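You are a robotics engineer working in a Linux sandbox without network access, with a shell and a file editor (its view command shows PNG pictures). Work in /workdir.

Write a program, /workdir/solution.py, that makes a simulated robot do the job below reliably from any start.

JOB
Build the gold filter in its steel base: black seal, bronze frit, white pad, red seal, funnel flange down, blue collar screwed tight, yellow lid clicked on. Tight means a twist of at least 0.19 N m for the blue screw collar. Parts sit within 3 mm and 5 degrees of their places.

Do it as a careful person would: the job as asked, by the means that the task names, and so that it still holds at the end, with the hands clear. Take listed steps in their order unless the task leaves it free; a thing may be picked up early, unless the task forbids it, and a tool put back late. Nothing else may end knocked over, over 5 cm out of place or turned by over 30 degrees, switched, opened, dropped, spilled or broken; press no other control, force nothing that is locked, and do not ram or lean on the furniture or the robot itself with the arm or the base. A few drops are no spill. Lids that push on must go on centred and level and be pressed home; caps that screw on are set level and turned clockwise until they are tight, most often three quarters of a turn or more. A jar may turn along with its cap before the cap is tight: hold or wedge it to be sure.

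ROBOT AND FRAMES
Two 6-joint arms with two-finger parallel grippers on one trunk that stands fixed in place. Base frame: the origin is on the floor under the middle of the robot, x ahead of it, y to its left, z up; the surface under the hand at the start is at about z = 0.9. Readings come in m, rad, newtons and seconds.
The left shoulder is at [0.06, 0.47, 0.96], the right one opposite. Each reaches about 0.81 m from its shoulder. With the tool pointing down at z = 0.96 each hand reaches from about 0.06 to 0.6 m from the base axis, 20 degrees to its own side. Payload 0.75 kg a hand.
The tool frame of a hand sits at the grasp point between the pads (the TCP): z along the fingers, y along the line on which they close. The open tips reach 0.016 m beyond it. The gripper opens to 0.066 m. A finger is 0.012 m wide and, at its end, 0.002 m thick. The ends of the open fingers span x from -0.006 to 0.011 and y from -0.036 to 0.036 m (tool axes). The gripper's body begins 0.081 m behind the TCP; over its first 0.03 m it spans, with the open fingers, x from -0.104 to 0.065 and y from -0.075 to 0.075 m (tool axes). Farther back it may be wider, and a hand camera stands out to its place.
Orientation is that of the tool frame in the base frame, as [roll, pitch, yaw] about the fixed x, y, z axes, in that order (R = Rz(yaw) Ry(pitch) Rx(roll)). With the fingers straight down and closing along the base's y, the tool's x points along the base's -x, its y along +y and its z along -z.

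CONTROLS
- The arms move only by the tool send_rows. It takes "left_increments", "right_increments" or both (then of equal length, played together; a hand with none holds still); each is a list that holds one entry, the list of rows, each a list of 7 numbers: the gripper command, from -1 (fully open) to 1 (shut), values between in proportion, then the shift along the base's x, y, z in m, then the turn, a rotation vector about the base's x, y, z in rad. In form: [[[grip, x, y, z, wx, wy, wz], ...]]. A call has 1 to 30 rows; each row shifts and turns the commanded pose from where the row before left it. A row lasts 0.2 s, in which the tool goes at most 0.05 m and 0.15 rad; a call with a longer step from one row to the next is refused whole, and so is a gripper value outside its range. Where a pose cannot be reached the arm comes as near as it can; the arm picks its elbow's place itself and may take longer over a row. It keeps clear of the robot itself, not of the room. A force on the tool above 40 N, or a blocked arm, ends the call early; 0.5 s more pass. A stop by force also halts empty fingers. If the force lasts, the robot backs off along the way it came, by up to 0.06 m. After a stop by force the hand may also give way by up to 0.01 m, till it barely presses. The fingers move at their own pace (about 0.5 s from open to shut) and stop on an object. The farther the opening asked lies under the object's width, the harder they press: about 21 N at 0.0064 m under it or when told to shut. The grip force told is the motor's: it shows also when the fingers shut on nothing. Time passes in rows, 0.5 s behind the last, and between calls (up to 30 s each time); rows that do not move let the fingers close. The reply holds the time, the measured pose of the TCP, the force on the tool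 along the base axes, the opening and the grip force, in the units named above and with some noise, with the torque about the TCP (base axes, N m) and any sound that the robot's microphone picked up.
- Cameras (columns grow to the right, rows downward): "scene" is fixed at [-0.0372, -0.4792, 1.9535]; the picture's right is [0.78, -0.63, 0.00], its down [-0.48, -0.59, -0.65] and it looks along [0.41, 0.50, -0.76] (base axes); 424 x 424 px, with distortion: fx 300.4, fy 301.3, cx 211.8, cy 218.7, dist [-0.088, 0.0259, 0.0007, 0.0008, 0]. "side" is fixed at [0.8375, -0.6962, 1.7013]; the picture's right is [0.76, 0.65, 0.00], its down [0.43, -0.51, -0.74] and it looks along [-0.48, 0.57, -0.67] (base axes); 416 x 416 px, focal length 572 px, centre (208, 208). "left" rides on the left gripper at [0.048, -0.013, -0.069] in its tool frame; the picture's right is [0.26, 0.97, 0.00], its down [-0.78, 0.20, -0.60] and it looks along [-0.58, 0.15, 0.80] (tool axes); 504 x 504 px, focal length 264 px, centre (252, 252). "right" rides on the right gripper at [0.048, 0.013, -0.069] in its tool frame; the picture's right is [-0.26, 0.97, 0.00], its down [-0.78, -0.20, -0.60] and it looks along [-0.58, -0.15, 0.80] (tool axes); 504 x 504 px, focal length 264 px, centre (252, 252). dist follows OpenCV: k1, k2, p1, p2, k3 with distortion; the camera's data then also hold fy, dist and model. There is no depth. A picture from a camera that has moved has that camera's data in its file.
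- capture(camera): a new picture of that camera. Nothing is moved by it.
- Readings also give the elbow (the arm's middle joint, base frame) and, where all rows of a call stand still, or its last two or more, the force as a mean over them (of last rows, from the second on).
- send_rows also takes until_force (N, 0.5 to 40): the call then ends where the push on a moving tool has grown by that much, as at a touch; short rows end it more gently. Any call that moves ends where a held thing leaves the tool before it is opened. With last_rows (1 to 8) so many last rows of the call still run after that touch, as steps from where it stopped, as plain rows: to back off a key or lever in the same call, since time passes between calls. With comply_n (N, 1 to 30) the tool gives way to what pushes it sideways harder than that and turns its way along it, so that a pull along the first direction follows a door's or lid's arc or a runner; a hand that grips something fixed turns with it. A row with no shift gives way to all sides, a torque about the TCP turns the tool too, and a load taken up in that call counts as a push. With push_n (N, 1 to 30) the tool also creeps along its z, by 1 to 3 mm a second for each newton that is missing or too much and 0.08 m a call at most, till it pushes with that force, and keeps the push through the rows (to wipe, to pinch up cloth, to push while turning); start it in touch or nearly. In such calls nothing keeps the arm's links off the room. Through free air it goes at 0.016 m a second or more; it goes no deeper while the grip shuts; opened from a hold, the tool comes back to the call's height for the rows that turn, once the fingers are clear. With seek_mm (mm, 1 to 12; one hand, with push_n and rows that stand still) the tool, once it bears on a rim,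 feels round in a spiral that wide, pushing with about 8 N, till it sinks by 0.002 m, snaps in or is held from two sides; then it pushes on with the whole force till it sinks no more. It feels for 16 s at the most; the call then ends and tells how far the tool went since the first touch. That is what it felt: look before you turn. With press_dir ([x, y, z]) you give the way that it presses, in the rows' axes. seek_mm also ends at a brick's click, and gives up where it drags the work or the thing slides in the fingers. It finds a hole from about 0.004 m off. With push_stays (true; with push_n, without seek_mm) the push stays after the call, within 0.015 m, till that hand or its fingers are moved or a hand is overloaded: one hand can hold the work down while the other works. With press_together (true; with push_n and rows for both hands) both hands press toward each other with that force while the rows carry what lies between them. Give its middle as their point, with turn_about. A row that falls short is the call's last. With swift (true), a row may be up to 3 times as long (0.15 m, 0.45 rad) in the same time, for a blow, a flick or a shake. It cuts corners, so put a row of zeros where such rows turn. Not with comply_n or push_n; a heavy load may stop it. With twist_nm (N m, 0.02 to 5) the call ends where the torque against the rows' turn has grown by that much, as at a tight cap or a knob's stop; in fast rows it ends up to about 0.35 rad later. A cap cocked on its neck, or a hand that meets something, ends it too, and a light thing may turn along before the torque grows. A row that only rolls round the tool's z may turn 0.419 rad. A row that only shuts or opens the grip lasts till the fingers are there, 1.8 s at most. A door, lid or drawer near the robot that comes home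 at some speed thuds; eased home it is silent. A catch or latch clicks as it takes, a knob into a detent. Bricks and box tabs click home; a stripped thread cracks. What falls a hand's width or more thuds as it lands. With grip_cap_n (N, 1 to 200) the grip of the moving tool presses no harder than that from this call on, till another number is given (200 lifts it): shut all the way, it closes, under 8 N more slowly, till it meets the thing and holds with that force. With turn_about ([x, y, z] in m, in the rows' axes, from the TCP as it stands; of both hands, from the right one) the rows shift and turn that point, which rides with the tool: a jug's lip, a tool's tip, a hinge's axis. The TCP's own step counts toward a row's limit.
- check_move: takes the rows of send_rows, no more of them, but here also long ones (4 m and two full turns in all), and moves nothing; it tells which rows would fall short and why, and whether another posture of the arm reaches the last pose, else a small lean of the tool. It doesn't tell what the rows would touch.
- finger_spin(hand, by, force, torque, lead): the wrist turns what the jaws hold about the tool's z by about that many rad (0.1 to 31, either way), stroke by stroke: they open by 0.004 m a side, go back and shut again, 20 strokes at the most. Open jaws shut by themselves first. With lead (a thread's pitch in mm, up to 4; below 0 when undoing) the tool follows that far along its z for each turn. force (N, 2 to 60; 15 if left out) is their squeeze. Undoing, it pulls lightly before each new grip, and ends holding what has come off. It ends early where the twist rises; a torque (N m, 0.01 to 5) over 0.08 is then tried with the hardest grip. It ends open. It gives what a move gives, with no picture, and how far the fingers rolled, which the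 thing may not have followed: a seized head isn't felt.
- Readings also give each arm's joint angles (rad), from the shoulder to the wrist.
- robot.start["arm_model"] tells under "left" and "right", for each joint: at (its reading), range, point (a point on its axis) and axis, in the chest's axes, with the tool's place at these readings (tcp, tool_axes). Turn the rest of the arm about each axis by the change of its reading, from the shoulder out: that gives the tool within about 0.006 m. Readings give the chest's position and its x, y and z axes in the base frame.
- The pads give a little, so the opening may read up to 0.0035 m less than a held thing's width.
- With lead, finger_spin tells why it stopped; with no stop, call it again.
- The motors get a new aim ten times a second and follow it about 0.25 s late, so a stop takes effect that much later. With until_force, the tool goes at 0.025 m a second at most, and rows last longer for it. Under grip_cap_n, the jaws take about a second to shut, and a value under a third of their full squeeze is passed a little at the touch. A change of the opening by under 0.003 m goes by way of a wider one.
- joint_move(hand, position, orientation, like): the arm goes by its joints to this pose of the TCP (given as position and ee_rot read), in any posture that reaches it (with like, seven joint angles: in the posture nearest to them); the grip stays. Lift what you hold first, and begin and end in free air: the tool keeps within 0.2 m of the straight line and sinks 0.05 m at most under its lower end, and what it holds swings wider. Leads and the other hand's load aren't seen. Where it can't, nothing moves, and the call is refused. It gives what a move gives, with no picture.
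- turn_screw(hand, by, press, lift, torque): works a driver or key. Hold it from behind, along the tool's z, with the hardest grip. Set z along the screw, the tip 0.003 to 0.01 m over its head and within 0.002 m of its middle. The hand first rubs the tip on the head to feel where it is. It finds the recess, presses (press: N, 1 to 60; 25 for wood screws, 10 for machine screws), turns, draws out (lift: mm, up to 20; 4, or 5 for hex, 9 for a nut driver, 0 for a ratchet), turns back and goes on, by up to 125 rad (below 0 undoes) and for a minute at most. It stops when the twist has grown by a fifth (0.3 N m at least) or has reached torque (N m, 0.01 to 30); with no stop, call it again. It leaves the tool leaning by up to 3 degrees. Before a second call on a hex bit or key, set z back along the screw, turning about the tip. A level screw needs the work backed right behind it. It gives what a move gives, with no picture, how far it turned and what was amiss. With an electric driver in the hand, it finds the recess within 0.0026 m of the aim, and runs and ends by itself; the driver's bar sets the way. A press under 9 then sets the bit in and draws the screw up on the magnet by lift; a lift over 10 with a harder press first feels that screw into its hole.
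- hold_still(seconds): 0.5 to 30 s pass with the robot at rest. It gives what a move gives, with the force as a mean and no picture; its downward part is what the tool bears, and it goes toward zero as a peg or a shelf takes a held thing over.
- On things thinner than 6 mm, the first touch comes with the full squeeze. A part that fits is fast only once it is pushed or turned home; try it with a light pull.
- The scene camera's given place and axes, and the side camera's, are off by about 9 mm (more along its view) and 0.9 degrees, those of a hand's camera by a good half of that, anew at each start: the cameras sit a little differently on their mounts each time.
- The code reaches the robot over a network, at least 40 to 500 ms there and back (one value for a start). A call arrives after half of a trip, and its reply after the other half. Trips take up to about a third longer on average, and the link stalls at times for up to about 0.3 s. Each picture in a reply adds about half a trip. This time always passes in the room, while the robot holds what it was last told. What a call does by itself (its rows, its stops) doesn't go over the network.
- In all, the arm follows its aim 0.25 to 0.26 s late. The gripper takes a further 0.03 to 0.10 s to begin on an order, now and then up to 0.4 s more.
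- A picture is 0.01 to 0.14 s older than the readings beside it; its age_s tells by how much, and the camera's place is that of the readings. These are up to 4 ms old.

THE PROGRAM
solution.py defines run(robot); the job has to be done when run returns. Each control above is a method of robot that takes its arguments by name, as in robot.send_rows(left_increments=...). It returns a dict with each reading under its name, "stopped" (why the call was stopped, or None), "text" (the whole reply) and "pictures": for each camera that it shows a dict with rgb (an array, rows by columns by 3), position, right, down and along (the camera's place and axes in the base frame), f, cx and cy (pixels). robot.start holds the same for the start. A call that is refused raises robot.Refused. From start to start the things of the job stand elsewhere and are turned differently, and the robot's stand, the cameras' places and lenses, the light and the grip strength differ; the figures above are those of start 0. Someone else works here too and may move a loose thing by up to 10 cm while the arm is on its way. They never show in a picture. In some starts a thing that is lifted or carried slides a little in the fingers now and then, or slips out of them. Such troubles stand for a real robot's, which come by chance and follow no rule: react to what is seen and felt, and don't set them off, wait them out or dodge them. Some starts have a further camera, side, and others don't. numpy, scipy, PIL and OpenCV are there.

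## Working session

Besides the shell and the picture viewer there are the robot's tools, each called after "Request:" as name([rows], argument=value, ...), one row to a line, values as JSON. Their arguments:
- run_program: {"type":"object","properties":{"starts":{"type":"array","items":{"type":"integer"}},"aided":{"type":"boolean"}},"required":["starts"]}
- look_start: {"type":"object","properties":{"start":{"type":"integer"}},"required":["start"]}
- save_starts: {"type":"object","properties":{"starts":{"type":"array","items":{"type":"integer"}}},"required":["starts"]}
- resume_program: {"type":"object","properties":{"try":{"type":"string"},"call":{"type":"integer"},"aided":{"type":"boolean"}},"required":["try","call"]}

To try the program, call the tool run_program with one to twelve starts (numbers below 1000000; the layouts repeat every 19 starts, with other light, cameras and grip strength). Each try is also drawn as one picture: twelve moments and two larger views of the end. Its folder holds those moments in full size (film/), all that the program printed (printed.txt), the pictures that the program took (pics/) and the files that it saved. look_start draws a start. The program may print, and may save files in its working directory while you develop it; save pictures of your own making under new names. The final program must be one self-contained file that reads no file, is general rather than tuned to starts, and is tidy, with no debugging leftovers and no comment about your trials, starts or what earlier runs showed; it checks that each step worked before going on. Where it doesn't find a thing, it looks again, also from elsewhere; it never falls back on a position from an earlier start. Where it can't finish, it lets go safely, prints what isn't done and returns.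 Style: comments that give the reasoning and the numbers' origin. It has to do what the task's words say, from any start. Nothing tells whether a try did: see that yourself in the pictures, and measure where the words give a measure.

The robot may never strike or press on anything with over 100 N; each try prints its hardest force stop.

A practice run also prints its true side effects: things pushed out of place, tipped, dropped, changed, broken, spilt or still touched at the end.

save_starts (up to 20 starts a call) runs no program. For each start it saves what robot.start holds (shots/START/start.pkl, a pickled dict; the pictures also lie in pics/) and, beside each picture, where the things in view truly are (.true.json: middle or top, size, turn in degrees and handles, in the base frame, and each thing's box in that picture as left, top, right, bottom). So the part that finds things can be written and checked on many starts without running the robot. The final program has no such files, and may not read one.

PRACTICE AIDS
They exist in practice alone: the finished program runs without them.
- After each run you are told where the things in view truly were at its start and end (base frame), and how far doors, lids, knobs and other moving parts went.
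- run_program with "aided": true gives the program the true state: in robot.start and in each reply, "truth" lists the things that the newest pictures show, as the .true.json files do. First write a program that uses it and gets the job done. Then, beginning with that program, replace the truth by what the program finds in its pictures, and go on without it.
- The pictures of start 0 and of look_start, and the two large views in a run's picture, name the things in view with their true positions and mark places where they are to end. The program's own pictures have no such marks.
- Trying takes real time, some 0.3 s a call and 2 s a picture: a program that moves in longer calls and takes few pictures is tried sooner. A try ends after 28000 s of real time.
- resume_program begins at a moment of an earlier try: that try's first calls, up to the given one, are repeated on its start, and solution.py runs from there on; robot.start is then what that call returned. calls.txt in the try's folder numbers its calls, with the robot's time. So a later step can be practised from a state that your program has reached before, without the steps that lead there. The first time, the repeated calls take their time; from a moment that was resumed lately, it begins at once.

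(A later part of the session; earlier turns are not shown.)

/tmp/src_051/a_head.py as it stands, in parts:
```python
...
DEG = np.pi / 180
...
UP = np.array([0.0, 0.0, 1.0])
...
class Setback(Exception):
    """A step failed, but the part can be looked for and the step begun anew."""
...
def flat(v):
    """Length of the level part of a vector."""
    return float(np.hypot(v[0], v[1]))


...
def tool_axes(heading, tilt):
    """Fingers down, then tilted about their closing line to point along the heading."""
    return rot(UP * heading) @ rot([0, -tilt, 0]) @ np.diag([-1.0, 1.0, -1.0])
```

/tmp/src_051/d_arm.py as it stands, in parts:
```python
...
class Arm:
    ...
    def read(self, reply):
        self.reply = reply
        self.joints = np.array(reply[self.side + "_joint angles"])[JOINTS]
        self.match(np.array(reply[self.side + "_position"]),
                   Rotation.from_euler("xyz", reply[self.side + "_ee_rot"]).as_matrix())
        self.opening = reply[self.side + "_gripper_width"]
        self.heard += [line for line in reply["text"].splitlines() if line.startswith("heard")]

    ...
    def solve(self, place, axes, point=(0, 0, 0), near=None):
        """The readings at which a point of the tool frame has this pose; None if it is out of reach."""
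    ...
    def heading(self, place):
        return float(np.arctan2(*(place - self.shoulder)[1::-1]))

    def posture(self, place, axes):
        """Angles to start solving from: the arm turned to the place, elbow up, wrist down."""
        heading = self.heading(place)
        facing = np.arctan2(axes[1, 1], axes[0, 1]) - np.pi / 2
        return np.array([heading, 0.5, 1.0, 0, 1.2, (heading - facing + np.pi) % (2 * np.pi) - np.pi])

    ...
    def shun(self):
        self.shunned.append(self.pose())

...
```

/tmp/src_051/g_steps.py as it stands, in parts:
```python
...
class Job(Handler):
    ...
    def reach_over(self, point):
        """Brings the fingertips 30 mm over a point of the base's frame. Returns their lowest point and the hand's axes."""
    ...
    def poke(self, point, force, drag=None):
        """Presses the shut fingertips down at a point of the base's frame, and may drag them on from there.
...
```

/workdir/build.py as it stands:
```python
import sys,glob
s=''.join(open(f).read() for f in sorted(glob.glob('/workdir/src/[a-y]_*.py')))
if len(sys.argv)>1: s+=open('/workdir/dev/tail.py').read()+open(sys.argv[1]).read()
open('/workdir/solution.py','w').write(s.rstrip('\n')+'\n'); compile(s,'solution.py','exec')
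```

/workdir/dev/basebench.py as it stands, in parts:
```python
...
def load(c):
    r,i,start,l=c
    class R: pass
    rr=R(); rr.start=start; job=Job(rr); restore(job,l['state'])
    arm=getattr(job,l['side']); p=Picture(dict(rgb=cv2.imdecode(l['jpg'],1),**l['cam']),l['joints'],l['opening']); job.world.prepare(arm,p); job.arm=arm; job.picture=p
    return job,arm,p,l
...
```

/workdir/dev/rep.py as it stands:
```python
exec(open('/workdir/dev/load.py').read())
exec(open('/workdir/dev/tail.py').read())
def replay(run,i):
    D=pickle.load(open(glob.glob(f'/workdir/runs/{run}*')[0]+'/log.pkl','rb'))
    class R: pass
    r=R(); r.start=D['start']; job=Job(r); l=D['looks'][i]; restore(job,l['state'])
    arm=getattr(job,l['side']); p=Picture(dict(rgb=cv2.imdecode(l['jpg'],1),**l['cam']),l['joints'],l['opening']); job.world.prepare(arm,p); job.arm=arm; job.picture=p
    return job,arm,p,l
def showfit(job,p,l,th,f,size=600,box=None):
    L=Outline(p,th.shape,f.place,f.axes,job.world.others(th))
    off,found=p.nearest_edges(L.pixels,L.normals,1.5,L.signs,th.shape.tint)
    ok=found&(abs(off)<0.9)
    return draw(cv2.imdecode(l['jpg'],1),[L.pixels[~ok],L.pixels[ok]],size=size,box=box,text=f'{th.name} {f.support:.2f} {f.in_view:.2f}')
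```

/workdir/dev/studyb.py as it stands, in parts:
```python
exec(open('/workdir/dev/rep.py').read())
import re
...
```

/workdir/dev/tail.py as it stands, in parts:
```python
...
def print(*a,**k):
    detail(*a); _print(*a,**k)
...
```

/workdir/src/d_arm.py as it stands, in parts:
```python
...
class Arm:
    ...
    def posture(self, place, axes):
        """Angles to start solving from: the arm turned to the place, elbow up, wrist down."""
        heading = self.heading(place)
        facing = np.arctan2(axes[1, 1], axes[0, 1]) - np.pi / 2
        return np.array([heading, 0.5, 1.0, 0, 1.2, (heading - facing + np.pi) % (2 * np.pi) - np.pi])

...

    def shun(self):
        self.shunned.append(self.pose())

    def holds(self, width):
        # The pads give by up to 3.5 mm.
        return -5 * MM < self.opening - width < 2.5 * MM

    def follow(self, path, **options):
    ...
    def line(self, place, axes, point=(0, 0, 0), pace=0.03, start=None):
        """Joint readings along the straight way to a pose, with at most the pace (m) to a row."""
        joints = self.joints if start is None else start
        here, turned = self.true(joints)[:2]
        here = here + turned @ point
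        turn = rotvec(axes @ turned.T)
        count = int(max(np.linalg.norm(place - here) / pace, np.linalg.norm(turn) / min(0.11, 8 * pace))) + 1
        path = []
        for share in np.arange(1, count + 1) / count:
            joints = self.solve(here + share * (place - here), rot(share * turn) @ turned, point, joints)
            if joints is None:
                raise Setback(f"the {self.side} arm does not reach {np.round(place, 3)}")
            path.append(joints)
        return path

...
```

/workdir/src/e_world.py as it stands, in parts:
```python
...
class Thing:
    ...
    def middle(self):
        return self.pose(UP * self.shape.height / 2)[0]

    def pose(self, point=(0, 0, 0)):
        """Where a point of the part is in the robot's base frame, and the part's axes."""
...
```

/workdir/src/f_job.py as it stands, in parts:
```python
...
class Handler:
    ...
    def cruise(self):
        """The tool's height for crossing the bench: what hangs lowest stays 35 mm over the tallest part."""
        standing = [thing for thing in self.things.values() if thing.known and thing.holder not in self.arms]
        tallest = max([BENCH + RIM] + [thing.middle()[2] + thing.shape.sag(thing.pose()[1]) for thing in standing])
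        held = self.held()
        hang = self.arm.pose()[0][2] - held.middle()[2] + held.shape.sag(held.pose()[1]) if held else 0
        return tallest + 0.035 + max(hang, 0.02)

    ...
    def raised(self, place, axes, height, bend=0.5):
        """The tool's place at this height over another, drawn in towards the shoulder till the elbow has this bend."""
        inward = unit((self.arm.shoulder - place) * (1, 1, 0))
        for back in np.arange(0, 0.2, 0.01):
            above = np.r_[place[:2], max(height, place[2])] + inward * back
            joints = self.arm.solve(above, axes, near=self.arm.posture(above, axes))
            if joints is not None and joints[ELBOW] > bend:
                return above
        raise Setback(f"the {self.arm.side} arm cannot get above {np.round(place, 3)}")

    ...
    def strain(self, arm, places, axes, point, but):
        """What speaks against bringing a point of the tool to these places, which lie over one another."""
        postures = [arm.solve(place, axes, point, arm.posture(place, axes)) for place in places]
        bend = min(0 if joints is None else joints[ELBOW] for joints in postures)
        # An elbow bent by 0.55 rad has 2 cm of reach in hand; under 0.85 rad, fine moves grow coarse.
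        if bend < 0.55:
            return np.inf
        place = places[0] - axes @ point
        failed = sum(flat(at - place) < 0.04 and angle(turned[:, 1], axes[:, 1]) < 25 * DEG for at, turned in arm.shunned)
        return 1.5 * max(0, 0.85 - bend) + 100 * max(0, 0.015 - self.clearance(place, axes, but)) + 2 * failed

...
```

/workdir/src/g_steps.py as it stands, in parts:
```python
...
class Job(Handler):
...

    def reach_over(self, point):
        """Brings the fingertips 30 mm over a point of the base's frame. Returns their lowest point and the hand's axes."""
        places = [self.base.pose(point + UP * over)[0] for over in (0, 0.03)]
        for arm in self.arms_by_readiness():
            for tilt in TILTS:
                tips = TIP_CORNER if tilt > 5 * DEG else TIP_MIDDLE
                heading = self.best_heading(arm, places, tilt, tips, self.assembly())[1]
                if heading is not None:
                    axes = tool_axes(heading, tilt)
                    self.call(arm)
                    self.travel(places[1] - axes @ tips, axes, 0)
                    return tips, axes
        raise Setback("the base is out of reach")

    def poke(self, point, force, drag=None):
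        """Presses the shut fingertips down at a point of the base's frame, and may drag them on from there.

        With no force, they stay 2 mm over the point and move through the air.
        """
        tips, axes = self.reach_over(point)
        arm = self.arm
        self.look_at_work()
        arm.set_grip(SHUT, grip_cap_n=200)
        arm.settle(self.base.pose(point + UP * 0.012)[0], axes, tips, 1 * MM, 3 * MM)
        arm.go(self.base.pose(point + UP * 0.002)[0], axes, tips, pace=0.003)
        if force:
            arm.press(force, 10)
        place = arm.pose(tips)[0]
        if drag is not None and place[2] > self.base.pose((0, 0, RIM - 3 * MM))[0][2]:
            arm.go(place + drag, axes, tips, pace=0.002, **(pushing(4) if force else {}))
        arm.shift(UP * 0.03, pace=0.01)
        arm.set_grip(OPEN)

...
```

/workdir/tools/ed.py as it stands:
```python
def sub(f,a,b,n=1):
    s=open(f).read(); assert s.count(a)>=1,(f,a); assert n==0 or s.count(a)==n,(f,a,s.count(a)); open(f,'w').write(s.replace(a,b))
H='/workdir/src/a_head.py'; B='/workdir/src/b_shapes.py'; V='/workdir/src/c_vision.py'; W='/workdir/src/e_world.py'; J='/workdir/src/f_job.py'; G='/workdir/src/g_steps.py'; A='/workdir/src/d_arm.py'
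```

```bash
cd /workdir; head -22 runs/052_start5/printed.txt | cut -c1-150; echo; head -8 runs/052_start29/printed.txt| cut -c1-150; grep -n "up against" -B14 runs/052_start12/detail.txt | cut -c1-190 | head -24; grep -n "up against" -A8 runs/052_start12/detail.txt | cut -c1-190 | head -12
```

```text
DROP black seal (array([-0., -1., 62.]), 90)
WELL black seal L13 25.3 0.6 ('TRUE', array([-0., -1., 60.]), 90)
WELL black seal L15 None None ('TRUE', array([ 7., -1., 59.]), 119)
WELL black seal L16 None None ('TRUE', array([ 7., -1., 59.]), 119)
 TOPPLED (array([ 7., -1., 60.]), 160)
WELL black seal L18 40.3 0.69 ('TRUE', array([ 7., -1., 58.]), 160)
WELL black seal L20 1.3 0.95 ('TRUE', array([-0.,  1., 43.]), 180)
END black seal (array([-0.,  1., 45.]), 180)
DROP bronze frit (array([-0.,  2., 62.]), 90)
WELL bronze frit L31 None None ('TRUE', array([-0.,  2., 60.]), 90)
WELL bronze frit L32 None None ('TRUE', array([-0.,  2., 60.]), 90)
 TOPPLED (array([-0.,  1., 49.]), 180)
WELL bronze frit L34 0.3 0.95 ('TRUE', array([-0.,  1., 47.]), 180)
END bronze frit (array([-0.,  1., 49.]), 180)
DROP white pad (array([-0., -4., 70.]), 90)
WELL white pad L44 19.2 0.35 ('TRUE', array([-0., -4., 69.]), 90)
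WELL white pad L46 17.5 0.28 ('TRUE', array([19.,  6., 60.]), 180)
WELL white pad L48 None None ('TRUE', array([47., 24., 17.]), 109)
WELL white pad L49 None None ('TRUE', array([47., 24., 17.]), 109)
 TOPPLED (array([47., 24., 18.]), 109)
WELL white pad L51 None None ('TRUE', array([47., 24., 17.]), 109)
  it is not in the well

DROP black seal (array([-1., -1., 62.]), 90)
WELL black seal L14 None None ('TRUE', array([-1., -1., 60.]), 90)
WELL black seal L15 None None ('TRUE', array([-1., -1., 60.]), 90)
 TOPPLED (array([ 9., -5., 61.]), 8)
WELL black seal L17 33.5 0.62 ('TRUE', array([ 9., -5., 59.]), 8)
WELL black seal L19 None None ('TRUE', array([ 19., -15.,  45.]), 90)
  it is not in the well
WELL black seal L32 None None ('TRUE', array([ 19., -15.,  45.]), 90)
57-   [29] send_rows r 3  p [0.3379, -0.0791, 0.9798] F [3.8, 3.3, 0.4] Mz 0.07 w 0.0359
58-   [30] send_rows r 5  p [0.3389, -0.0798, 0.9811] F [2.8, 2.2, -1.3] Mz -0.02 w 0.0359
59-   [31] send_rows r 5  p [0.3398, -0.0793, 0.986] F [-0.5, 0.3, -3.2] Mz -0.07 w 0.0359
60-   [32] send_rows r 5  p [0.339, -0.0793, 0.9871] F [2.3, 1.8, -0.9] Mz 0.02 w 0.0359
61-   [33] send_rows r 5  p [0.3385, -0.0803, 0.9832] F [-2.5, -1.7, -0.3] Mz -0.03 w 0.0359
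62-   [34] send_rows r 5  p [0.3394, -0.0799, 0.9857] F [-4.9, -3.1, -1.5] Mz -0.06 w 0.0359
63-  [35] L11 r base        view 0.70 sup 0.89 surp 0.6 [ 0.4 -0.1  0. ] [-0.  -0.1]  TRUE [0.346, -0.078, 0.93] yaw -89.0 tilt 0
64-  [35] L11 r black seal  view 1.00 sup 0.62 surp 1.5 [0.1 0.1 0.5] [-0.1  0. ] over [-1.2  0.6 89.5] 89.4 TRUE [-0. -1. 87.] tilt 90
65-  [35] L11 r black seal  view 1.00 sup 0.74 surp 0.6 [0.5 0.2 1.8] [-0.1 -0.2] over [-1.2  0.6 89.5] 89.4 TRUE [-0. -1. 87.] tilt 90
66-   [36] send_rows r 4  p [0.3386, -0.0804, 0.9674] F [3.2, 0.8, 10.4] Mz 0.16 w 0.0359
67-   [37] send_rows r 5  p [0.3384, -0.0806, 0.9679] F [1.0, -0.4, 10.7] Mz 0.01 w 0.0359
68-   [38] send_rows r 5  p [0.3383, -0.0802, 0.9678] F [-1.7, -2.7, 12.4] Mz 0.03 w 0.0359
69-   [39] send_rows r 5  p [0.3385, -0.0803, 0.9677] F [1.8, -2.3, 19.7] Mz 0.11 w 0.0359
70-   [40] send_rows r 5  p [0.3386, -0.08, 0.9674] F [-3.1, -6.1, 21.1] Mz 0.1 w 0.0359
71:staging black seal the hand is up against something
--
145-   [78] send_rows l 1  p [0.2617, 0.1316, 1.0145] F [-0.5, -0.3, -1.3] Mz 0.01 w 0.0659
146-PLAN black seal left tilt 24 heading -87
147-   [79] send_rows l 5  p [0.2615, 0.1323, 1.0149] F [1.0, -1.4, -0.6] Mz -0.05 w 0.0659
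148-black seal: the left arm cannot get above [0.297 0.147 1.009]; trying again
149-MARK 'recover black seal++++++++++' call 80 t 129.2 {}
150-   [81] send_rows l 1  p [0.2615, 0.1324, 1.015] F [0.1, -0.8, -0.4] Mz -0.02 w 0.0659
151-PLAN black seal left tilt 24 heading -87
152-   [82] send_rows l 5  p [0.2621, 0.1311, 1.0114] F [0.6, -0.6, 1.4] Mz -0.02 w 0.0659
71:staging black seal the hand is up against something
72-MARK 'recover black seal' call 40 t 69.8 {}
73-   [41] send_rows r 22  p [0.2505, 0.0356, 0.9881] F [3.6, 11.7, 1.7] Mz 0.0 w 0.0359
74-   [42] send_rows r 15  p [0.2765, 0.1174, 0.9573] F [0.4, 1.1, 1.7] Mz -0.09 w 0.0359
75-   [43] send_rows r 5  p [0.2741, 0.1182, 0.9352] F [-1.3, -7.2, 5.4] Mz -0.1 w 0.0359
76-   [44] send_rows r 8 {'push_n': 2} p [0.2742, 0.1186, 0.9352] F [-1.2, -5.6, 2.8] Mz 0.08 w 0.0359
77-   [45] send_rows r 1  p [0.2734, 0.1183, 0.9309] F [-0.2, -4.8, 0.2] Mz 0.1 w 0.0659
78-MARK 'black seal' call 45 t 83.9 {}
79-   [46] send_rows r 5  p [0.2766, 0.1234, 1.0116] F [0.7, 0.4, -1.7] Mz 0.04 w 0.0659
--
159:>.Setback: the hand is up against something
160-
```

```bash
cd /workdir; cat > /tmp/t.py <<'E'
exec(open('/workdir/dev/rep.py').read())
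D=pickle.load(open('runs/052_start12/log.pkl','rb')); n=len(D['looks'])
job,arm,p,l=replay('052_start12',n-1); t=job.things['black seal']; m=t.middle(); print(m, arm.side, arm.limits.T, job.cruise())
for sw in (40,-40):
    axes=tool_axes(arm.heading(m)+sw*DEG,20*DEG); pl=m-axes[:,2]*0.1; print(pl)
    lim=arm.limits.copy(); arm.limits=lim*3+[-5,5]
    print(arm.posture(pl,axes),arm.solve(pl,axes,near=arm.posture(pl,axes))); arm.limits=lim
E
python /tmp/t.py
```

```text
[0.293 0.113 0.915] left [[-3.054 -1.815  0.035 -3.054 -1.833 -3.054]
 [ 3.054  1.222  3.107  3.054  2.199  3.054]] 1.0155505347259852
[0.26  0.123 1.009]
[-1.048  0.5    1.     0.     1.2   -0.753] [ 1.165  0.013  1.763 -0.282  1.207  0.926]
[0.297 0.147 1.009]
[-0.938  0.5    1.     0.     1.2    0.753] [0.791 0.013 1.763 0.305 1.207 5.255]
```

```bash
cd /workdir; cat > /tmp/t.py <<'E'
exec(open('/workdir/dev/rep.py').read())
job,arm,p,l=replay('052_start12',3)
rng=np.random.default_rng(0)
for arm in job.arms:
    print(arm.side, arm.axis.round(2).tolist(), arm.at)
    old=new=diff=0
    for k in range(600):
        pl=np.r_[rng.uniform(0.28,0.5),rng.uniform(-0.15,0.3)*(1 if arm.side=='left' else -1),rng.uniform(0.92,1.08)]
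        axes=tool_axes(arm.heading(pl)+rng.uniform(-75,75)*DEG,rng.uniform(0,50)*DEG)
        s=arm.posture(pl,axes); a=arm.solve(pl,axes,near=s); s=s.copy(); s[[0,5]]*=np.sign(arm.axis[0,2]); b=arm.solve(pl,axes,near=s)
        old+=a is not None; new+=b is not None; diff+= a is not None and b is not None and abs(a-b).max()>0.01
    print(old,new,diff)
E
python /tmp/t.py
```

```text
right [[0.0, 0.0, 1.0], [-0.87, 0.5, 0.0], [-0.87, 0.5, 0.0], [0.48, 0.83, 0.28], [-0.87, 0.5, -0.0], [-0.01, -0.01, -1.0]] [ 1.048  0.232  1.06  -0.     1.865  1.044]
457 457 0
left [[0.0, 0.0, -1.0], [0.87, 0.49, 0.0], [0.87, 0.49, 0.0], [-0.46, 0.82, -0.33], [0.87, 0.49, 0.0], [0.01, -0.02, 1.0]] [1.058 0.362 0.868 0.    1.931 1.054]
365 447 0
```

```bash
cd /workdir; cat > /tmp/p.py <<'E'
exec(open('/workdir/tools/ed.py').read())
sub(A,'''        return np.array([heading, 0.5, 1.0, 0, 1.2, (heading - facing + np.pi) % (2 * np.pi) - np.pi])''',
'''        roll = (heading - facing + np.pi) % (2 * np.pi) - np.pi
        mirror = np.sign(self.axis[0, 2])                # the left arm counts these two the other way round
        return np.array([mirror * heading, 0.5, 1.0, 0, 1.2, mirror * roll])''')
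sub(A,'''    def shun(self):
        self.shunned.append(self.pose())
''','''    def shun(self):
        self.shunned.append(self.pose())

    def out_of_reach(self, place, axes):
        self.shunned.append((place, axes))
        return Setback(f"the {self.side} arm does not reach {np.round(place, 3)}")
''')
sub(A,'''                raise Setback(f"the {self.side} arm does not reach {np.round(place, 3)}")
            path''','''                raise self.out_of_reach(place, axes)
            path''')
sub(J,'''        raise Setback(f"the {self.arm.side} arm cannot get above {np.round(place, 3)}")''','''        raise self.arm.out_of_reach(place, axes)''')
sub(G,'''    def reach_over(self, point):
        """Brings the fingertips 30 mm over a point of the base's frame. Returns their lowest point and the hand's axes."""
        places = [self.base.pose(point + UP * over)[0] for over in (0, 0.03)]
''','''    def reach_over(self, point, drag=(0, 0, 0)):
        """Brings the fingertips 30 mm over a point of the base's frame. Returns their lowest point and the hand's axes."""
        places = [self.base.pose(point + UP * over)[0] + on for on in (np.zeros(3), drag) for over in (0, 0.03)]
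''')
sub(G,'''    def poke(self, point, force, drag=None):''','''    def poke(self, point, force, drag=(0, 0, 0)):''')
sub(G,'''        tips, axes = self.reach_over(point)
        arm = self.arm''','''        tips, axes = self.reach_over(point, drag)
        arm = self.arm''')
sub(G,'''        if drag is not None and place[2]''','''        if flat(drag) and place[2]''')
sub(J,'''to these places, which lie over one another."""''','''to these places, of which the first is the lowest."""''')
E
python /tmp/p.py; python build.py dev/up.py
```

```text
(no output)
```

Request:
run_program(starts=[207,29,83], aided=true)

```text
start 207: the program ran to its end; ended at 443 s after 241 calls; force stops 0; side effects: none; picture: runs/053_start207/film.png
truly, at the start (base frame, m): steel filter base middle [0.393, 0.023, 0.93], turned -84.0 degrees; black seal middle [0.433, 0.133, 0.916], turned -77.0 degrees; bronze frit middle [0.503, 0.15, 0.917], turned -77.0 degrees; white filter pad middle [0.416, 0.203, 0.916], turned -77.0 degrees; red seal middle [0.486, 0.22, 0.916], turned -77.0 degrees; clear filter funnel middle [0.354, -0.117, 0.93], turned -66.0 degrees; blue screw collar middle [0.475, -0.285, 0.91], turned -139.0 degrees; yellow funnel lid middle [0.437, -0.162, 0.906], turned -76.0 degrees; disc rest middle [0.459, 0.176, 0.907], turned -77.0 degrees; hood light switch middle [0.509, 0.35, 1.3], turned to 14.0 degrees (shut -14.0, open 14.0); waste bottle cap middle [0.715, 0.115, 1.064], turned -90.0 degrees; waste bottle middle [0.715, 0.115, 0.986], turned -90.0 degrees
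truly, at the end (base frame, m): steel filter base middle [0.393, 0.023, 0.93], turned -84.0 degrees; black seal middle [0.433, 0.133, 0.916], turned -77.0 degrees; bronze frit middle [0.503, 0.15, 0.917], turned -77.0 degrees; white filter pad middle [0.416, 0.203, 0.916], turned -77.0 degrees; red seal middle [0.486, 0.22, 0.916], turned -77.0 degrees; clear filter funnel middle [0.354, -0.11, 0.921], turned -36.0 degrees; blue screw collar middle [0.366, -0.345, 0.91], turned -134.0 degrees; yellow funnel lid middle [0.398, -0.397, 0.906], turned -122.0 degrees; hood light switch middle [0.509, 0.35, 1.3], turned to 14.0 degrees (shut -14.0, open 14.0); disc rest middle [0.459, 0.176, 0.907], turned -77.0 degrees; memory module middle [0.662, -0.245, 0.905], turned -85.0 degrees; intake tray middle [0.695, -0.25, 0.916], turned -86.0 degrees; memory module middle [0.696, -0.252, 0.905], turned -87.0 degrees; laptop memory module middle [0.728, -0.205, 0.905], turned -86.0 degrees; glass dish middle [0.735, -0.035, 0.907], turned -90.0 degrees; long stir bar middle [0.746, -0.035, 0.908], turned -102.0 degrees
truly, parts that move: hood light switch turns from -14 (shut) to 14 (open) degrees: 14 at the start, 14 to 14 on the way, 14 at the end
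DROP lid [ 0.44 -0.16  0.92] ([0.398, -0.187, 0.906], 180)
 STUDY lid 179 ([0.398, -0.187, 0.906], 180) call 42
 TURN 23 right (39, 46) [ 0.4  -0.31  0.92] (19, 44)
  lid it had to be turned over call 65
 STUDY lid 90 ([0.397, -0.31, 0.924], 91) call 73
 TURN 29 right (20, 54) [ 0.4  -0.4   0.91] (5, 36)
  lid it had to be turned over call 94
 STUDY lid 1 ([0.397, -0.397, 0.906], 0) call 102
  lid the hand is up against something call 111
OK lid 3 ([0.398, -0.397, 0.929], 0)
DROP collar [ 0.48 -0.29  0.93] ([0.365, -0.345, 0.91], 0)
 STUDY collar 1 ([0.365, -0.345, 0.91], 0) call 156
OK collar 0 ([0.364, -0.346, 0.933], 0)
DROP funnel [ 0.36 -0.12  0.95] ([0.353, -0.11, 0.921], 93)
 STUDY funnel 92 ([0.353, -0.11, 0.921], 93) call 207
 TURN 32 right (52, 54) [ 0.4  -0.25  0.93] (30, 36)
  funnel the right arm does not reach [ 0.357 -0.116  1.03 ] call 223
  funnel the right arm does not reach [ 0.33  -0.114  1.11 ] call 228
  funnel the right arm does not reach [ 0.33  -0.116  1.11 ] call 230
  funnel the right arm does not reach [ 0.33  -0.116  1.11 ] call 232
  funnel the right arm does not reach [ 0.33  -0.116  1.11 ] call 234
  funnel the right arm does not reach [ 0.33  -0.116  1.11 ] call 236
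  funnel the right arm does not reach [ 0.33  -0.116  1.11 ] call 238
  funnel the right arm does not reach [ 0.33  -0.117  1.11 ] call 240
     ~~~~^^^^^^^^^
  File "solution.py", line 2072, in body
    job.finish()
    ~~~~~~~~~~^^
  File "solution.py", line 1900, in finish
    self.park()
    ~~~~~~~~~^^
  File "solution.py", line 1148, in park
    self.rise()
    ~~~~~~~~~^^
  File "solution.py", line 1184, in rise
    self.through(self.way_up())
    ~~~~~~~~~~~~^^^^^^^^^^^^^^^
  File "solution.py", line 1180, in through
    path += self.arm.line(*stop, pace=pace, start=path[-1] if path else None)
            ~~~~~~~~~~~~~^^^^^^^^^^^^^^^^^^^^^^^^^^^^^^^^^^^^^^^^^^^^^^^^^^^^
  File "solution.py", line 755, in line
    raise self.out_of_reach(place, axes)
<run_path>.Setback: the right arm does not reach [ 0.357 -0.117  1.014]

cpu 92

start 29: the program ran to its end; ended at 1857 s after 444 calls; force stops 1, the hardest at 51 N; side effects: none; picture: runs/053_start29/film.png
truly, at the start (base frame, m): steel filter base middle [0.341, -0.081, 0.93], turned -80.0 degrees; black seal middle [0.365, 0.062, 0.916], turned -97.0 degrees; bronze frit middle [0.436, 0.053, 0.917], turned -97.0 degrees; white filter pad middle [0.374, 0.134, 0.916], turned -97.0 degrees; red seal middle [0.446, 0.124, 0.916], turned -97.0 degrees; clear filter funnel middle [0.281, -0.21, 0.93], turned -19.0 degrees; blue screw collar middle [0.312, -0.305, 0.91], turned 135.0 degrees; yellow funnel lid middle [0.41, -0.193, 0.906], turned -63.0 degrees; disc rest middle [0.405, 0.093, 0.907], turned -97.0 degrees; hood light switch middle [0.459, 0.25, 1.3], turned to 14.0 degrees (shut -14.0, open 14.0); waste bottle cap middle [0.665, 0.015, 1.064], turned -90.0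 degrees; memory module middle [0.612, -0.345, 0.905], turned -85.0 degrees; waste bottle middle [0.665, 0.015, 0.986], turned -90.0 degrees; wash bottle middle [0.676, 0.125, 1.005], turned -30.0 degrees; intake tray middle [0.645, -0.35, 0.916], turned -86.0 degrees; memory module middle [0.646, -0.352, 0.905], turned -87.0 degrees
truly, at the end (base frame, m): steel filter base middle [0.341, -0.081, 0.93], turned -80.0 degrees; black seal middle [0.365, 0.062, 0.916], turned -97.0 degrees; bronze frit middle [0.436, 0.053, 0.917], turned -97.0 degrees; white filter pad middle [0.374, 0.134, 0.916], turned -97.0 degrees; red seal middle [0.446, 0.124, 0.916], turned -97.0 degrees; clear filter funnel middle [0.678, -0.06, 0.921], turned -114.0 degrees; blue screw collar middle [0.35, -0.283, 0.91], turned 149.0 degrees; yellow funnel lid middle [0.361, -0.399, 0.906], turned -25.0 degrees; hood light switch middle [0.459, 0.25, 1.3], turned to 14.0 degrees (shut -14.0, open 14.0); disc rest middle [0.405, 0.093, 0.907], turned -97.0 degrees; memory module middle [0.612, -0.345, 0.905], turned -85.0 degrees
truly, parts that move: hood light switch turns from -14 (shut) to 14 (open) degrees: 14 at the start, 14 to 14 on the way, 14 at the end
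DROP lid [ 0.41 -0.19  0.93] ([0.391, -0.207, 0.906], 180)
 STUDY lid 180 ([0.391, -0.207, 0.906], 180) call 33
 TURN 5 right (118, 46) [ 0.37 -0.4   0.92] (18, 44)
  lid it had to be turned over call 61
 STUDY lid 180 ([0.335, -0.405, 0.906], 180) call 69
 TURN 17 right (12, 46) [ 0.43 -0.28  0.92] (72, 44)
  lid it had to be turned over call 88
 STUDY lid 90 ([0.426, -0.28, 0.924], 91) call 96
 TURN 13 right (72, 54) [ 0.37 -0.4   0.91] (7, 36)
  lid it had to be turned over call 124
 STUDY lid 0 ([0.362, -0.398, 0.906], 0) call 132
OK lid 3 ([0.364, -0.397, 0.928], 0)
DROP collar [ 0.32 -0.31  0.93] ([0.351, -0.282, 0.91], 0)
 STUDY collar 0 ([0.351, -0.282, 0.91], 0) call 174
OK collar 0 ([0.351, -0.282, 0.935], 0)
DROP funnel [ 0.29 -0.21  0.95] ([0.678, -0.06, 0.921], 93)
  funnel not found call 239
  funnel not found call 272
  funnel not found call 305
  funnel not found call 338
  funnel not found call 371
  funnel it is not where it was call 405
 STUDY funnel 108 ([0.678, -0.06, 0.921], 93) call 420
 TURN 9 right (82, 54) [ 0.46 -0.28  0.93] (-62, 54)
  funnel it is not where it was call 426
  funnel stopped in row 12 (left hand): the force on the tool passed its limit at 51 N (the readings are from after the stop); the commanded pose is now the measured one call 442
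cpu 1140

start 83: the program ran to its end; ended at 260 s after 150 calls; force stops 0; side effects: none; picture: runs/053_start83/film.png
truly, at the start (base frame, m): steel filter base middle [0.437, -0.065, 0.93], turned 113.0 degrees; black seal middle [0.388, 0.127, 0.916], turned -88.0 degrees; bronze frit middle [0.46, 0.129, 0.917], turned -88.0 degrees; white filter pad middle [0.386, 0.198, 0.916], turned -88.0 degrees; red seal middle [0.458, 0.201, 0.916], turned -88.0 degrees; clear filter funnel middle [0.546, 0.146, 0.93], turned -91.0 degrees; blue screw collar middle [0.517, -0.246, 0.91], turned 58.0 degrees; yellow funnel lid middle [0.528, 0.055, 0.906], turned 75.0 degrees; disc rest middle [0.423, 0.164, 0.907], turned -88.0 degrees; hood light switch middle [0.559, 0.35, 1.3], turned to 14.0 degrees (shut -14.0, open 14.0)
truly, at the end (base frame, m): steel filter base middle [0.437, -0.065, 0.93], turned 113.0 degrees; black seal middle [0.382, 0.125, 0.916], turned -91.0 degrees; bronze frit middle [0.453, 0.124, 0.917], turned -91.0 degrees; white filter pad middle [0.383, 0.197, 0.916], turned -91.0 degrees; red seal middle [0.454, 0.195, 0.916], turned -91.0 degrees; clear filter funnel middle [0.546, 0.146, 0.93], turned -91.0 degrees; blue screw collar middle [0.517, -0.246, 0.91], turned 58.0 degrees; yellow funnel lid middle [0.404, -0.404, 0.924], turned -71.0 degrees; steel thumb nut middle [0.43, -0.748, 0.982], turned -90.0 degrees; hood light switch middle [0.559, 0.35, 1.3], turned to 14.0 degrees (shut -14.0, open 14.0); memory module middle [0.712, -0.245, 0.905], turned -85.0 degrees; memory module middle [0.729, -0.529, 0.919], turned -116.0 degrees; disc rest middle [0.418, 0.16, 0.907], turned -91.0 degrees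; memory module middle [0.735, -0.541, 0.919], turned -116.0 degrees; memory module middle [0.738, -0.56, 0.933], turned -116.0 degrees; intake tray middle [0.745, -0.25, 0.916], turned -86.0 degrees
truly, parts that move: hood light switch turns from -14 (shut) to 14 (open) degrees: 14 at the start, 14 to 14 on the way, 14 at the end
DROP lid [0.54 0.07 0.91] ([0.51, 0.09, 0.906], 180)
 STUDY lid 180 ([0.51, 0.09, 0.906], 180) call 42
 TURN 22 right (51, 46) [ 0.37 -0.4   0.92] (11, 44)
  lid the hand is up against something call 64
 TURN 32 right (51, 46) [ 0.4  -0.4   0.92] (11, 44)
  lid it had to be turned over call 99
 STUDY lid 91 ([0.401, -0.4, 0.924], 91) call 109
 TURN 24 right (10, 54) [ 0.46 -0.31  0.91] (31, 36)
  lid the right arm does not reach [ 0.402 -0.401  0.922] call 116
 TURN 23 right (10, 54) [ 0.37 -0.25  0.91] (31, 36)
  lid the right arm does not reach [ 0.395 -0.405  0.999] call 136
  lid the right arm does not reach [ 0.33 -0.3   1.11] call 141
  lid the right arm does not reach [ 0.33 -0.3   1.11] call 143
  lid the right arm does not reach [ 0.33 -0.3   1.11] call 145
  lid the right arm does not reach [ 0.33 -0.3   1.11] call 147
staging collar the right arm does not reach [ 0.518 -0.245  1.015]
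staging funnel the right arm does not reach [ 0.24 -0.38  1.14]
ine 2031, in guarded
    try: body(job, px)
         ~~~~^^^^^^^^^
  File "solution.py", line 2072, in body
    job.finish()
    ~~~~~~~~~~^^
  File "solution.py", line 1900, in finish
    self.park()
    ~~~~~~~~~^^
  File "solution.py", line 1149, in park
    self.arm.go(place, tool_axes(self.arm.heading(place), 0))
    ~~~~~~~~~~~^^^^^^^^^^^^^^^^^^^^^^^^^^^^^^^^^^^^^^^^^^^^^^
  File "solution.py", line 760, in go
    return self.follow(self.line(place, axes, point, pace), **options)
                       ~~~~~~~~~^^^^^^^^^^^^^^^^^^^^^^^^^^
  File "solution.py", line 755, in line
    raise self.out_of_reach(place, axes)
<run_path>.Setback: the right arm does not reach [ 0.24 -0.38  1.14]

cpu 34
```

```bash
cd /workdir; cat > /tmp/t.py <<'E'
import pickle,sys,numpy as np
np.set_printoptions(precision=2,suppress=True,linewidth=200)
for run,a,b in (('053_start207',100,112),('053_start207',212,230),('053_start83',56,66),('053_start83',110,143),('053_start29',436,444)):
    print(run)
    for n,name,k,r in pickle.load(open(f'runs/{run}/log.pkl','rb'))['calls']:
        if a<=n<=b:
            s='left' if 'left_increments' in k else 'right'
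            print(' ',n,s[0],len(k.get(s+'_increments',[[]])[0]),np.array(r[s+'_position']).round(3).tolist(),np.array(r[s+'_joint angles'])[[0,1,3,4,5,6]],r[s+'_wrist_force'],r[s+'_moment'],r[s+'_gripper_width'])
E
python /tmp/t.py
```

```text
053_start207
  101 r 15 [0.37, -0.383, 1.012] [ 0.46 -0.24  2.04 -0.33  1.17  1.04] [-2.4, -1.6, -1.0] [0.07, -0.05, -0.01] 0.066
  103 r 9 [0.397, -0.394, 0.983] [ 0.23 -0.26  2.16 -0.02  0.82  0.02] [-0.2, 0.7, 2.3] [-0.04, 0.03, 0.01] 0.066
  105 r 3 [0.396, -0.397, 0.942] [ 0.22 -0.2   2.26 -0.02  0.67  0.01] [0.5, -0.3, 1.3] [0.0, 0.06, 0.01] 0.066
  107 r 5 [0.397, -0.397, 0.941] [ 0.22 -0.2   2.26 -0.02  0.66  0.01] [0.7, 0.0, 2.3] [-0.04, 0.09, 0.02] 0.066
  108 r 4 [0.397, -0.397, 0.919] [ 0.23 -0.15  2.3  -0.04  0.57  0.04] [-6.6, -0.8, 15.7] [-0.53, 0.24, -0.34] 0.0658
  110 r 5 [0.397, -0.397, 0.919] [ 0.22 -0.16  2.31 -0.04  0.57  0.02] [-7.8, -2.1, 14.7] [-0.23, 0.23, -0.06] 0.0658
  111 r 5 [0.398, -0.397, 0.92] [ 0.22 -0.16  2.31 -0.03  0.56  0.04] [-7.2, -2.3, 16.1] [-0.56, 0.15, -0.31] 0.066
  112 r 1 [0.398, -0.397, 0.92] [ 0.22 -0.16  2.31 -0.03  0.56  0.04] [-5.9, -2.7, 16.3] [-0.56, 0.23, -0.35] 0.066
053_start207
  212 r 3 [0.35, -0.116, 0.977] [ 0.88 -0.04  2.21  0.6   0.03 -0.64] [1.0, -0.3, 2.4] [-0.04, 0.06, 0.06] 0.066
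  214 r 3 [0.348, -0.116, 0.965] [ 0.88 -0.02  2.22  0.63  0.01 -0.67] [0.3, -0.6, 0.8] [-0.02, 0.07, 0.06] 0.066
  215 r 5 [0.347, -0.114, 0.966] [ 0.9  -0.02  2.23  0.61 -0.02 -0.63] [0.1, -1.2, 0.6] [0.02, -0.02, -0.02] 0.066
  216 r 6 [0.344, -0.116, 0.926] [ 0.89  0.07  2.27 -0.18 -0.11  0.15] [0.7, 0.8, 1.7] [-0.07, 0.02, 0.01] 0.066
  218 r 2 [0.345, -0.112, 0.931] [ 0.88  0.07  2.27 -0.26 -0.15  0.22] [1.1, 0.7, -3.3] [-0.1, 0.09, -0.01] 0.066
  219 r 5 [0.347, -0.112, 0.933] [ 0.88  0.07  2.27 -0.3  -0.15  0.26] [0.4, 0.2, -2.4] [-0.02, 0.02, 0.01] 0.066
  221 r 1 [0.348, -0.113, 0.933] [ 0.88  0.06  2.27 -0.28 -0.14  0.24] [-0.2, -0.4, 0.3] [-0.08, 0.04, 0.02] 0.0386
  222 r 5 [0.347, -0.113, 0.957] [ 0.88  0.01  2.24 -0.57 -0.07  0.55] [1.6, 0.3, -2.9] [0.08, -0.04, 0.01] 0.0386
  224 r 2 [0.344, -0.11, 0.957] [ 0.89  0.    2.23 -0.75 -0.05  0.73] [1.6, 0.5, -1.5] [0.13, 0.0, 0.02] 0.0386
  225 r 4 [0.346, -0.111, 0.943] [ 0.88  0.04  2.25 -0.49 -0.11  0.44] [-0.5, 0.9, 2.0] [-0.12, 0.05, -0.03] 0.0386
  226 r 8 [0.347, -0.111, 0.933] [ 0.87  0.07  2.27 -0.34 -0.15  0.29] [-1.1, -0.8, 5.1] [-0.2, 0.1, 0.0] 0.0386
  227 r 1 [0.346, -0.111, 0.932] [ 0.88  0.07  2.27 -0.36 -0.15  0.31] [-0.8, 1.2, -1.0] [0.09, -0.01, 0.01] 0.0656
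  228 r 5 [0.344, -0.112, 0.959] [ 0.88 -0.    2.23 -0.94 -0.06  0.92] [1.1, -0.5, -1.3] [0.07, 0.0, 0.03] 0.0656
  229 r 1 [0.344, -0.112, 0.959] [ 0.88 -0.    2.23 -0.96 -0.06  0.92] [1.3, -0.1, -0.7] [0.08, 0.04, 0.03] 0.0656
  230 r 4 [0.344, -0.112, 0.961] [ 0.88 -0.01  2.23 -1.1  -0.05  1.05] [1.3, 0.0, -0.9] [0.04, 0.02, 0.05] 0.0656
053_start83
  56 r 5 [0.506, 0.087, 0.924] [0.89 0.89 0.82 0.01 0.61 0.02] [-1.5, -2.7, 5.7] [0.26, 0.11, -0.02] 0.0659
  57 r 5 [0.506, 0.087, 0.924] [0.89 0.89 0.82 0.01 0.61 0.02] [4.1, 3.6, 10.7] [0.18, 0.32, 0.0] 0.0659
  58 r 5 [0.505, 0.086, 0.925] [0.89 0.89 0.82 0.01 0.62 0.01] [-0.5, -1.7, 10.9] [0.33, 0.16, 0.01] 0.0659
  59 r 5 [0.506, 0.086, 0.925] [0.89 0.89 0.83 0.01 0.61 0.02] [1.0, 2.7, 12.1] [0.2, 0.36, 0.05] 0.0659
  60 r 5 [0.506, 0.086, 0.924] [0.89 0.89 0.83 0.01 0.61 0.02] [3.7, 4.1, 15.7] [0.3, 0.41, -0.02] 0.0659
  62 r 5 [0.506, 0.086, 0.925] [0.89 0.89 0.82 0.   0.62 0.02] [-2.3, -4.0, 14.2] [0.43, 0.23, 0.01] 0.0659
  63 r 5 [0.507, 0.087, 0.924] [0.89 0.89 0.82 0.01 0.61 0.01] [1.8, 1.3, 18.0] [0.34, 0.4, -0.02] 0.0659
  64 r 5 [0.506, 0.086, 0.924] [0.89 0.89 0.82 0.01 0.62 0.02] [0.1, 1.1, 18.1] [0.57, 0.38, 0.02] 0.0659
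  65 r 1 [0.506, 0.086, 0.924] [0.89 0.89 0.82 0.01 0.62 0.02] [0.2, 1.1, 18.0] [0.58, 0.42, -0.03] 0.0659
  66 r 5 [0.494, 0.071, 0.975] [ 0.89  0.83  0.72  0.01  0.87 -0.02] [1.0, 1.4, -2.7] [0.1, -0.01, -0.02] 0.0659
053_start83
  110 r 9 [0.333, -0.197, 1.11] [ 0.85  0.02  1.39 -0.13  1.62  0.85] [-2.6, -2.6, -2.6] [0.07, -0.11, 0.0] 0.0655
  112 r 10 [0.393, -0.4, 0.993] [ 0.22 -0.47  2.54 -0.14  0.14  0.18] [0.9, 0.6, 1.6] [0.03, 0.1, 0.0] 0.0655
  114 r 2 [0.39, -0.402, 0.973] [ 0.22 -0.44  2.59 -0.31  0.07  0.35] [0.7, -0.7, 2.6] [-0.01, 0.08, -0.01] 0.0655
  116 r 5 [0.392, -0.403, 0.975] [ 0.21 -0.44  2.59 -0.44  0.04  0.46] [0.3, 0.1, 2.2] [-0.02, -0.03, 0.01] 0.0655
  117 r 1 [0.392, -0.403, 0.975] [ 0.21 -0.44  2.59 -0.44  0.04  0.46] [-0.3, 0.2, 1.6] [-0.01, 0.0, -0.03] 0.0655
  118 r 4 [0.391, -0.403, 1.016] [ 0.21 -0.53  2.5  -0.07  0.23  0.09] [0.9, 0.0, -2.5] [0.06, -0.08, 0.03] 0.0655
  119 r 9 [0.332, -0.199, 1.111] [ 0.86  0.01  1.4  -0.14  1.62  0.84] [-1.7, -3.1, -2.7] [0.02, -0.09, 0.03] 0.0655
  121 r 10 [0.392, -0.402, 0.997] [ 0.21 -0.49  2.54 -0.07  0.16  0.1 ] [0.5, 0.7, 1.6] [-0.06, 0.04, 0.0] 0.0655
  123 r 2 [0.393, -0.402, 0.975] [ 0.21 -0.43  2.59 -0.27  0.05  0.3 ] [-0.4, 0.8, 2.3] [-0.03, 0.1, -0.02] 0.0655
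  125 r 6 [0.391, -0.403, 0.952] [ 0.2  -0.38  2.62 -0.32 -0.01  0.34] [-0.5, 0.6, 1.6] [-0.11, 0.08, -0.03] 0.0655
  127 r 3 [0.393, -0.405, 0.938] [ 0.21 -0.32  2.67  0.18 -0.16 -0.15] [-0.3, -0.1, 3.5] [-0.01, 0.13, -0.03] 0.0655
  128 r 5 [0.393, -0.402, 0.935] [ 0.22 -0.31  2.68  0.17 -0.19 -0.14] [0.3, -0.4, 0.5] [-0.04, -0.04, 0.01] 0.0655
  129 r 5 [0.392, -0.403, 0.938] [ 0.22 -0.32  2.67  0.16 -0.18 -0.12] [0.8, 1.1, -3.2] [0.0, -0.11, -0.01] 0.0655
  130 r 5 [0.392, -0.403, 0.936] [ 0.22 -0.31  2.67  0.21 -0.18 -0.17] [-1.8, -1.1, -0.2] [-0.03, -0.09, 0.02] 0.0655
  131 r 5 [0.393, -0.402, 0.938] [ 0.22 -0.32  2.67  0.18 -0.18 -0.14] [0.3, 0.9, -2.4] [-0.01, -0.03, -0.01] 0.0655
  132 r 5 [0.394, -0.403, 0.935] [ 0.22 -0.31  2.67  0.2  -0.18 -0.16] [1.0, 0.6, 1.4] [0.03, 0.11, -0.03] 0.0655
  134 r 1 [0.394, -0.403, 0.936] [ 0.21 -0.31  2.67  0.17 -0.18 -0.14] [0.7, -0.8, 0.4] [-0.03, -0.11, -0.03] 0.0456
  135 r 5 [0.394, -0.406, 0.963] [ 0.2  -0.4   2.62  0.43 -0.05 -0.41] [1.4, 0.6, -2.7] [0.0, -0.1, -0.03] 0.0456
  137 r 2 [0.394, -0.404, 0.958] [ 0.22 -0.39  2.63  0.63 -0.06 -0.6 ] [-0.4, -1.5, 1.2] [0.0, 0.04, 0.02] 0.0456
  138 r 3 [0.396, -0.403, 0.945] [ 0.23 -0.33  2.65  0.35 -0.16 -0.29] [0.0, -1.4, 6.9] [0.0, 0.1, 0.05] 0.0449
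  139 r 8 [0.394, -0.403, 0.945] [ 0.23 -0.34  2.65  0.34 -0.14 -0.29] [0.1, -1.0, 4.2] [-0.01, -0.03, -0.02] 0.0449
  140 r 1 [0.394, -0.403, 0.945] [ 0.23 -0.34  2.65  0.36 -0.14 -0.31] [-0.3, -0.2, -0.4] [-0.04, -0.11, -0.01] 0.0659
  141 r 5 [0.394, -0.402, 0.968] [ 0.23 -0.41  2.61  1.26 -0.05 -1.21] [-1.2, 1.0, -0.2] [-0.07, -0.04, -0.04] 0.0659
  142 r 1 [0.394, -0.401, 0.969] [ 0.23 -0.41  2.61  1.27 -0.05 -1.22] [0.5, 1.3, -1.1] [-0.09, -0.07, -0.04] 0.0659
  143 r 4 [0.393, -0.401, 0.97] [ 0.23 -0.42  2.61  1.44 -0.05 -1.39] [0.7, 1.4, -0.5] [-0.1, 0.0, -0.07] 0.0659
053_start29
  436 l 7 [0.33, 0.098, 1.057] [0.94 0.4  1.02 0.02 1.77 0.98] [-4.2, 4.5, -2.8] [-0.03, -0.11, -0.01] 0.0659
  438 l 5 [0.328, 0.2, 1.062] [ 0.91 -0.04  1.64 -0.24  1.38  0.95] [2.3, -3.6, 1.3] [0.04, 0.05, 0.04] 0.0659
  440 l 7 [0.416, 0.12, 1.013] [ 0.89  0.32  1.34 -0.31  1.26  0.94] [-2.7, 2.3, -1.6] [0.04, 0.09, 0.07] 0.0659
  442 l 15 [0.416, 0.133, 1.019] [ 0.71  0.24  1.42  0.12  1.17 -0.05] [-2.4, -0.7, 2.7] [-0.07, -0.44, 0.38] 0.0659
  443 l 1 [0.416, 0.133, 1.018] [ 0.72  0.24  1.42  0.11  1.16 -0.05] [-0.2, -0.9, 2.4] [0.03, -0.24, 0.29] 0.0659
  444 l 12 [0.246, 0.382, 1.149] [ 0.49 -0.48  1.73 -0.05  1.87  0.02] [1.9, -1.1, 0.9] [-0.08, -0.08, -0.04] 0.0659
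```

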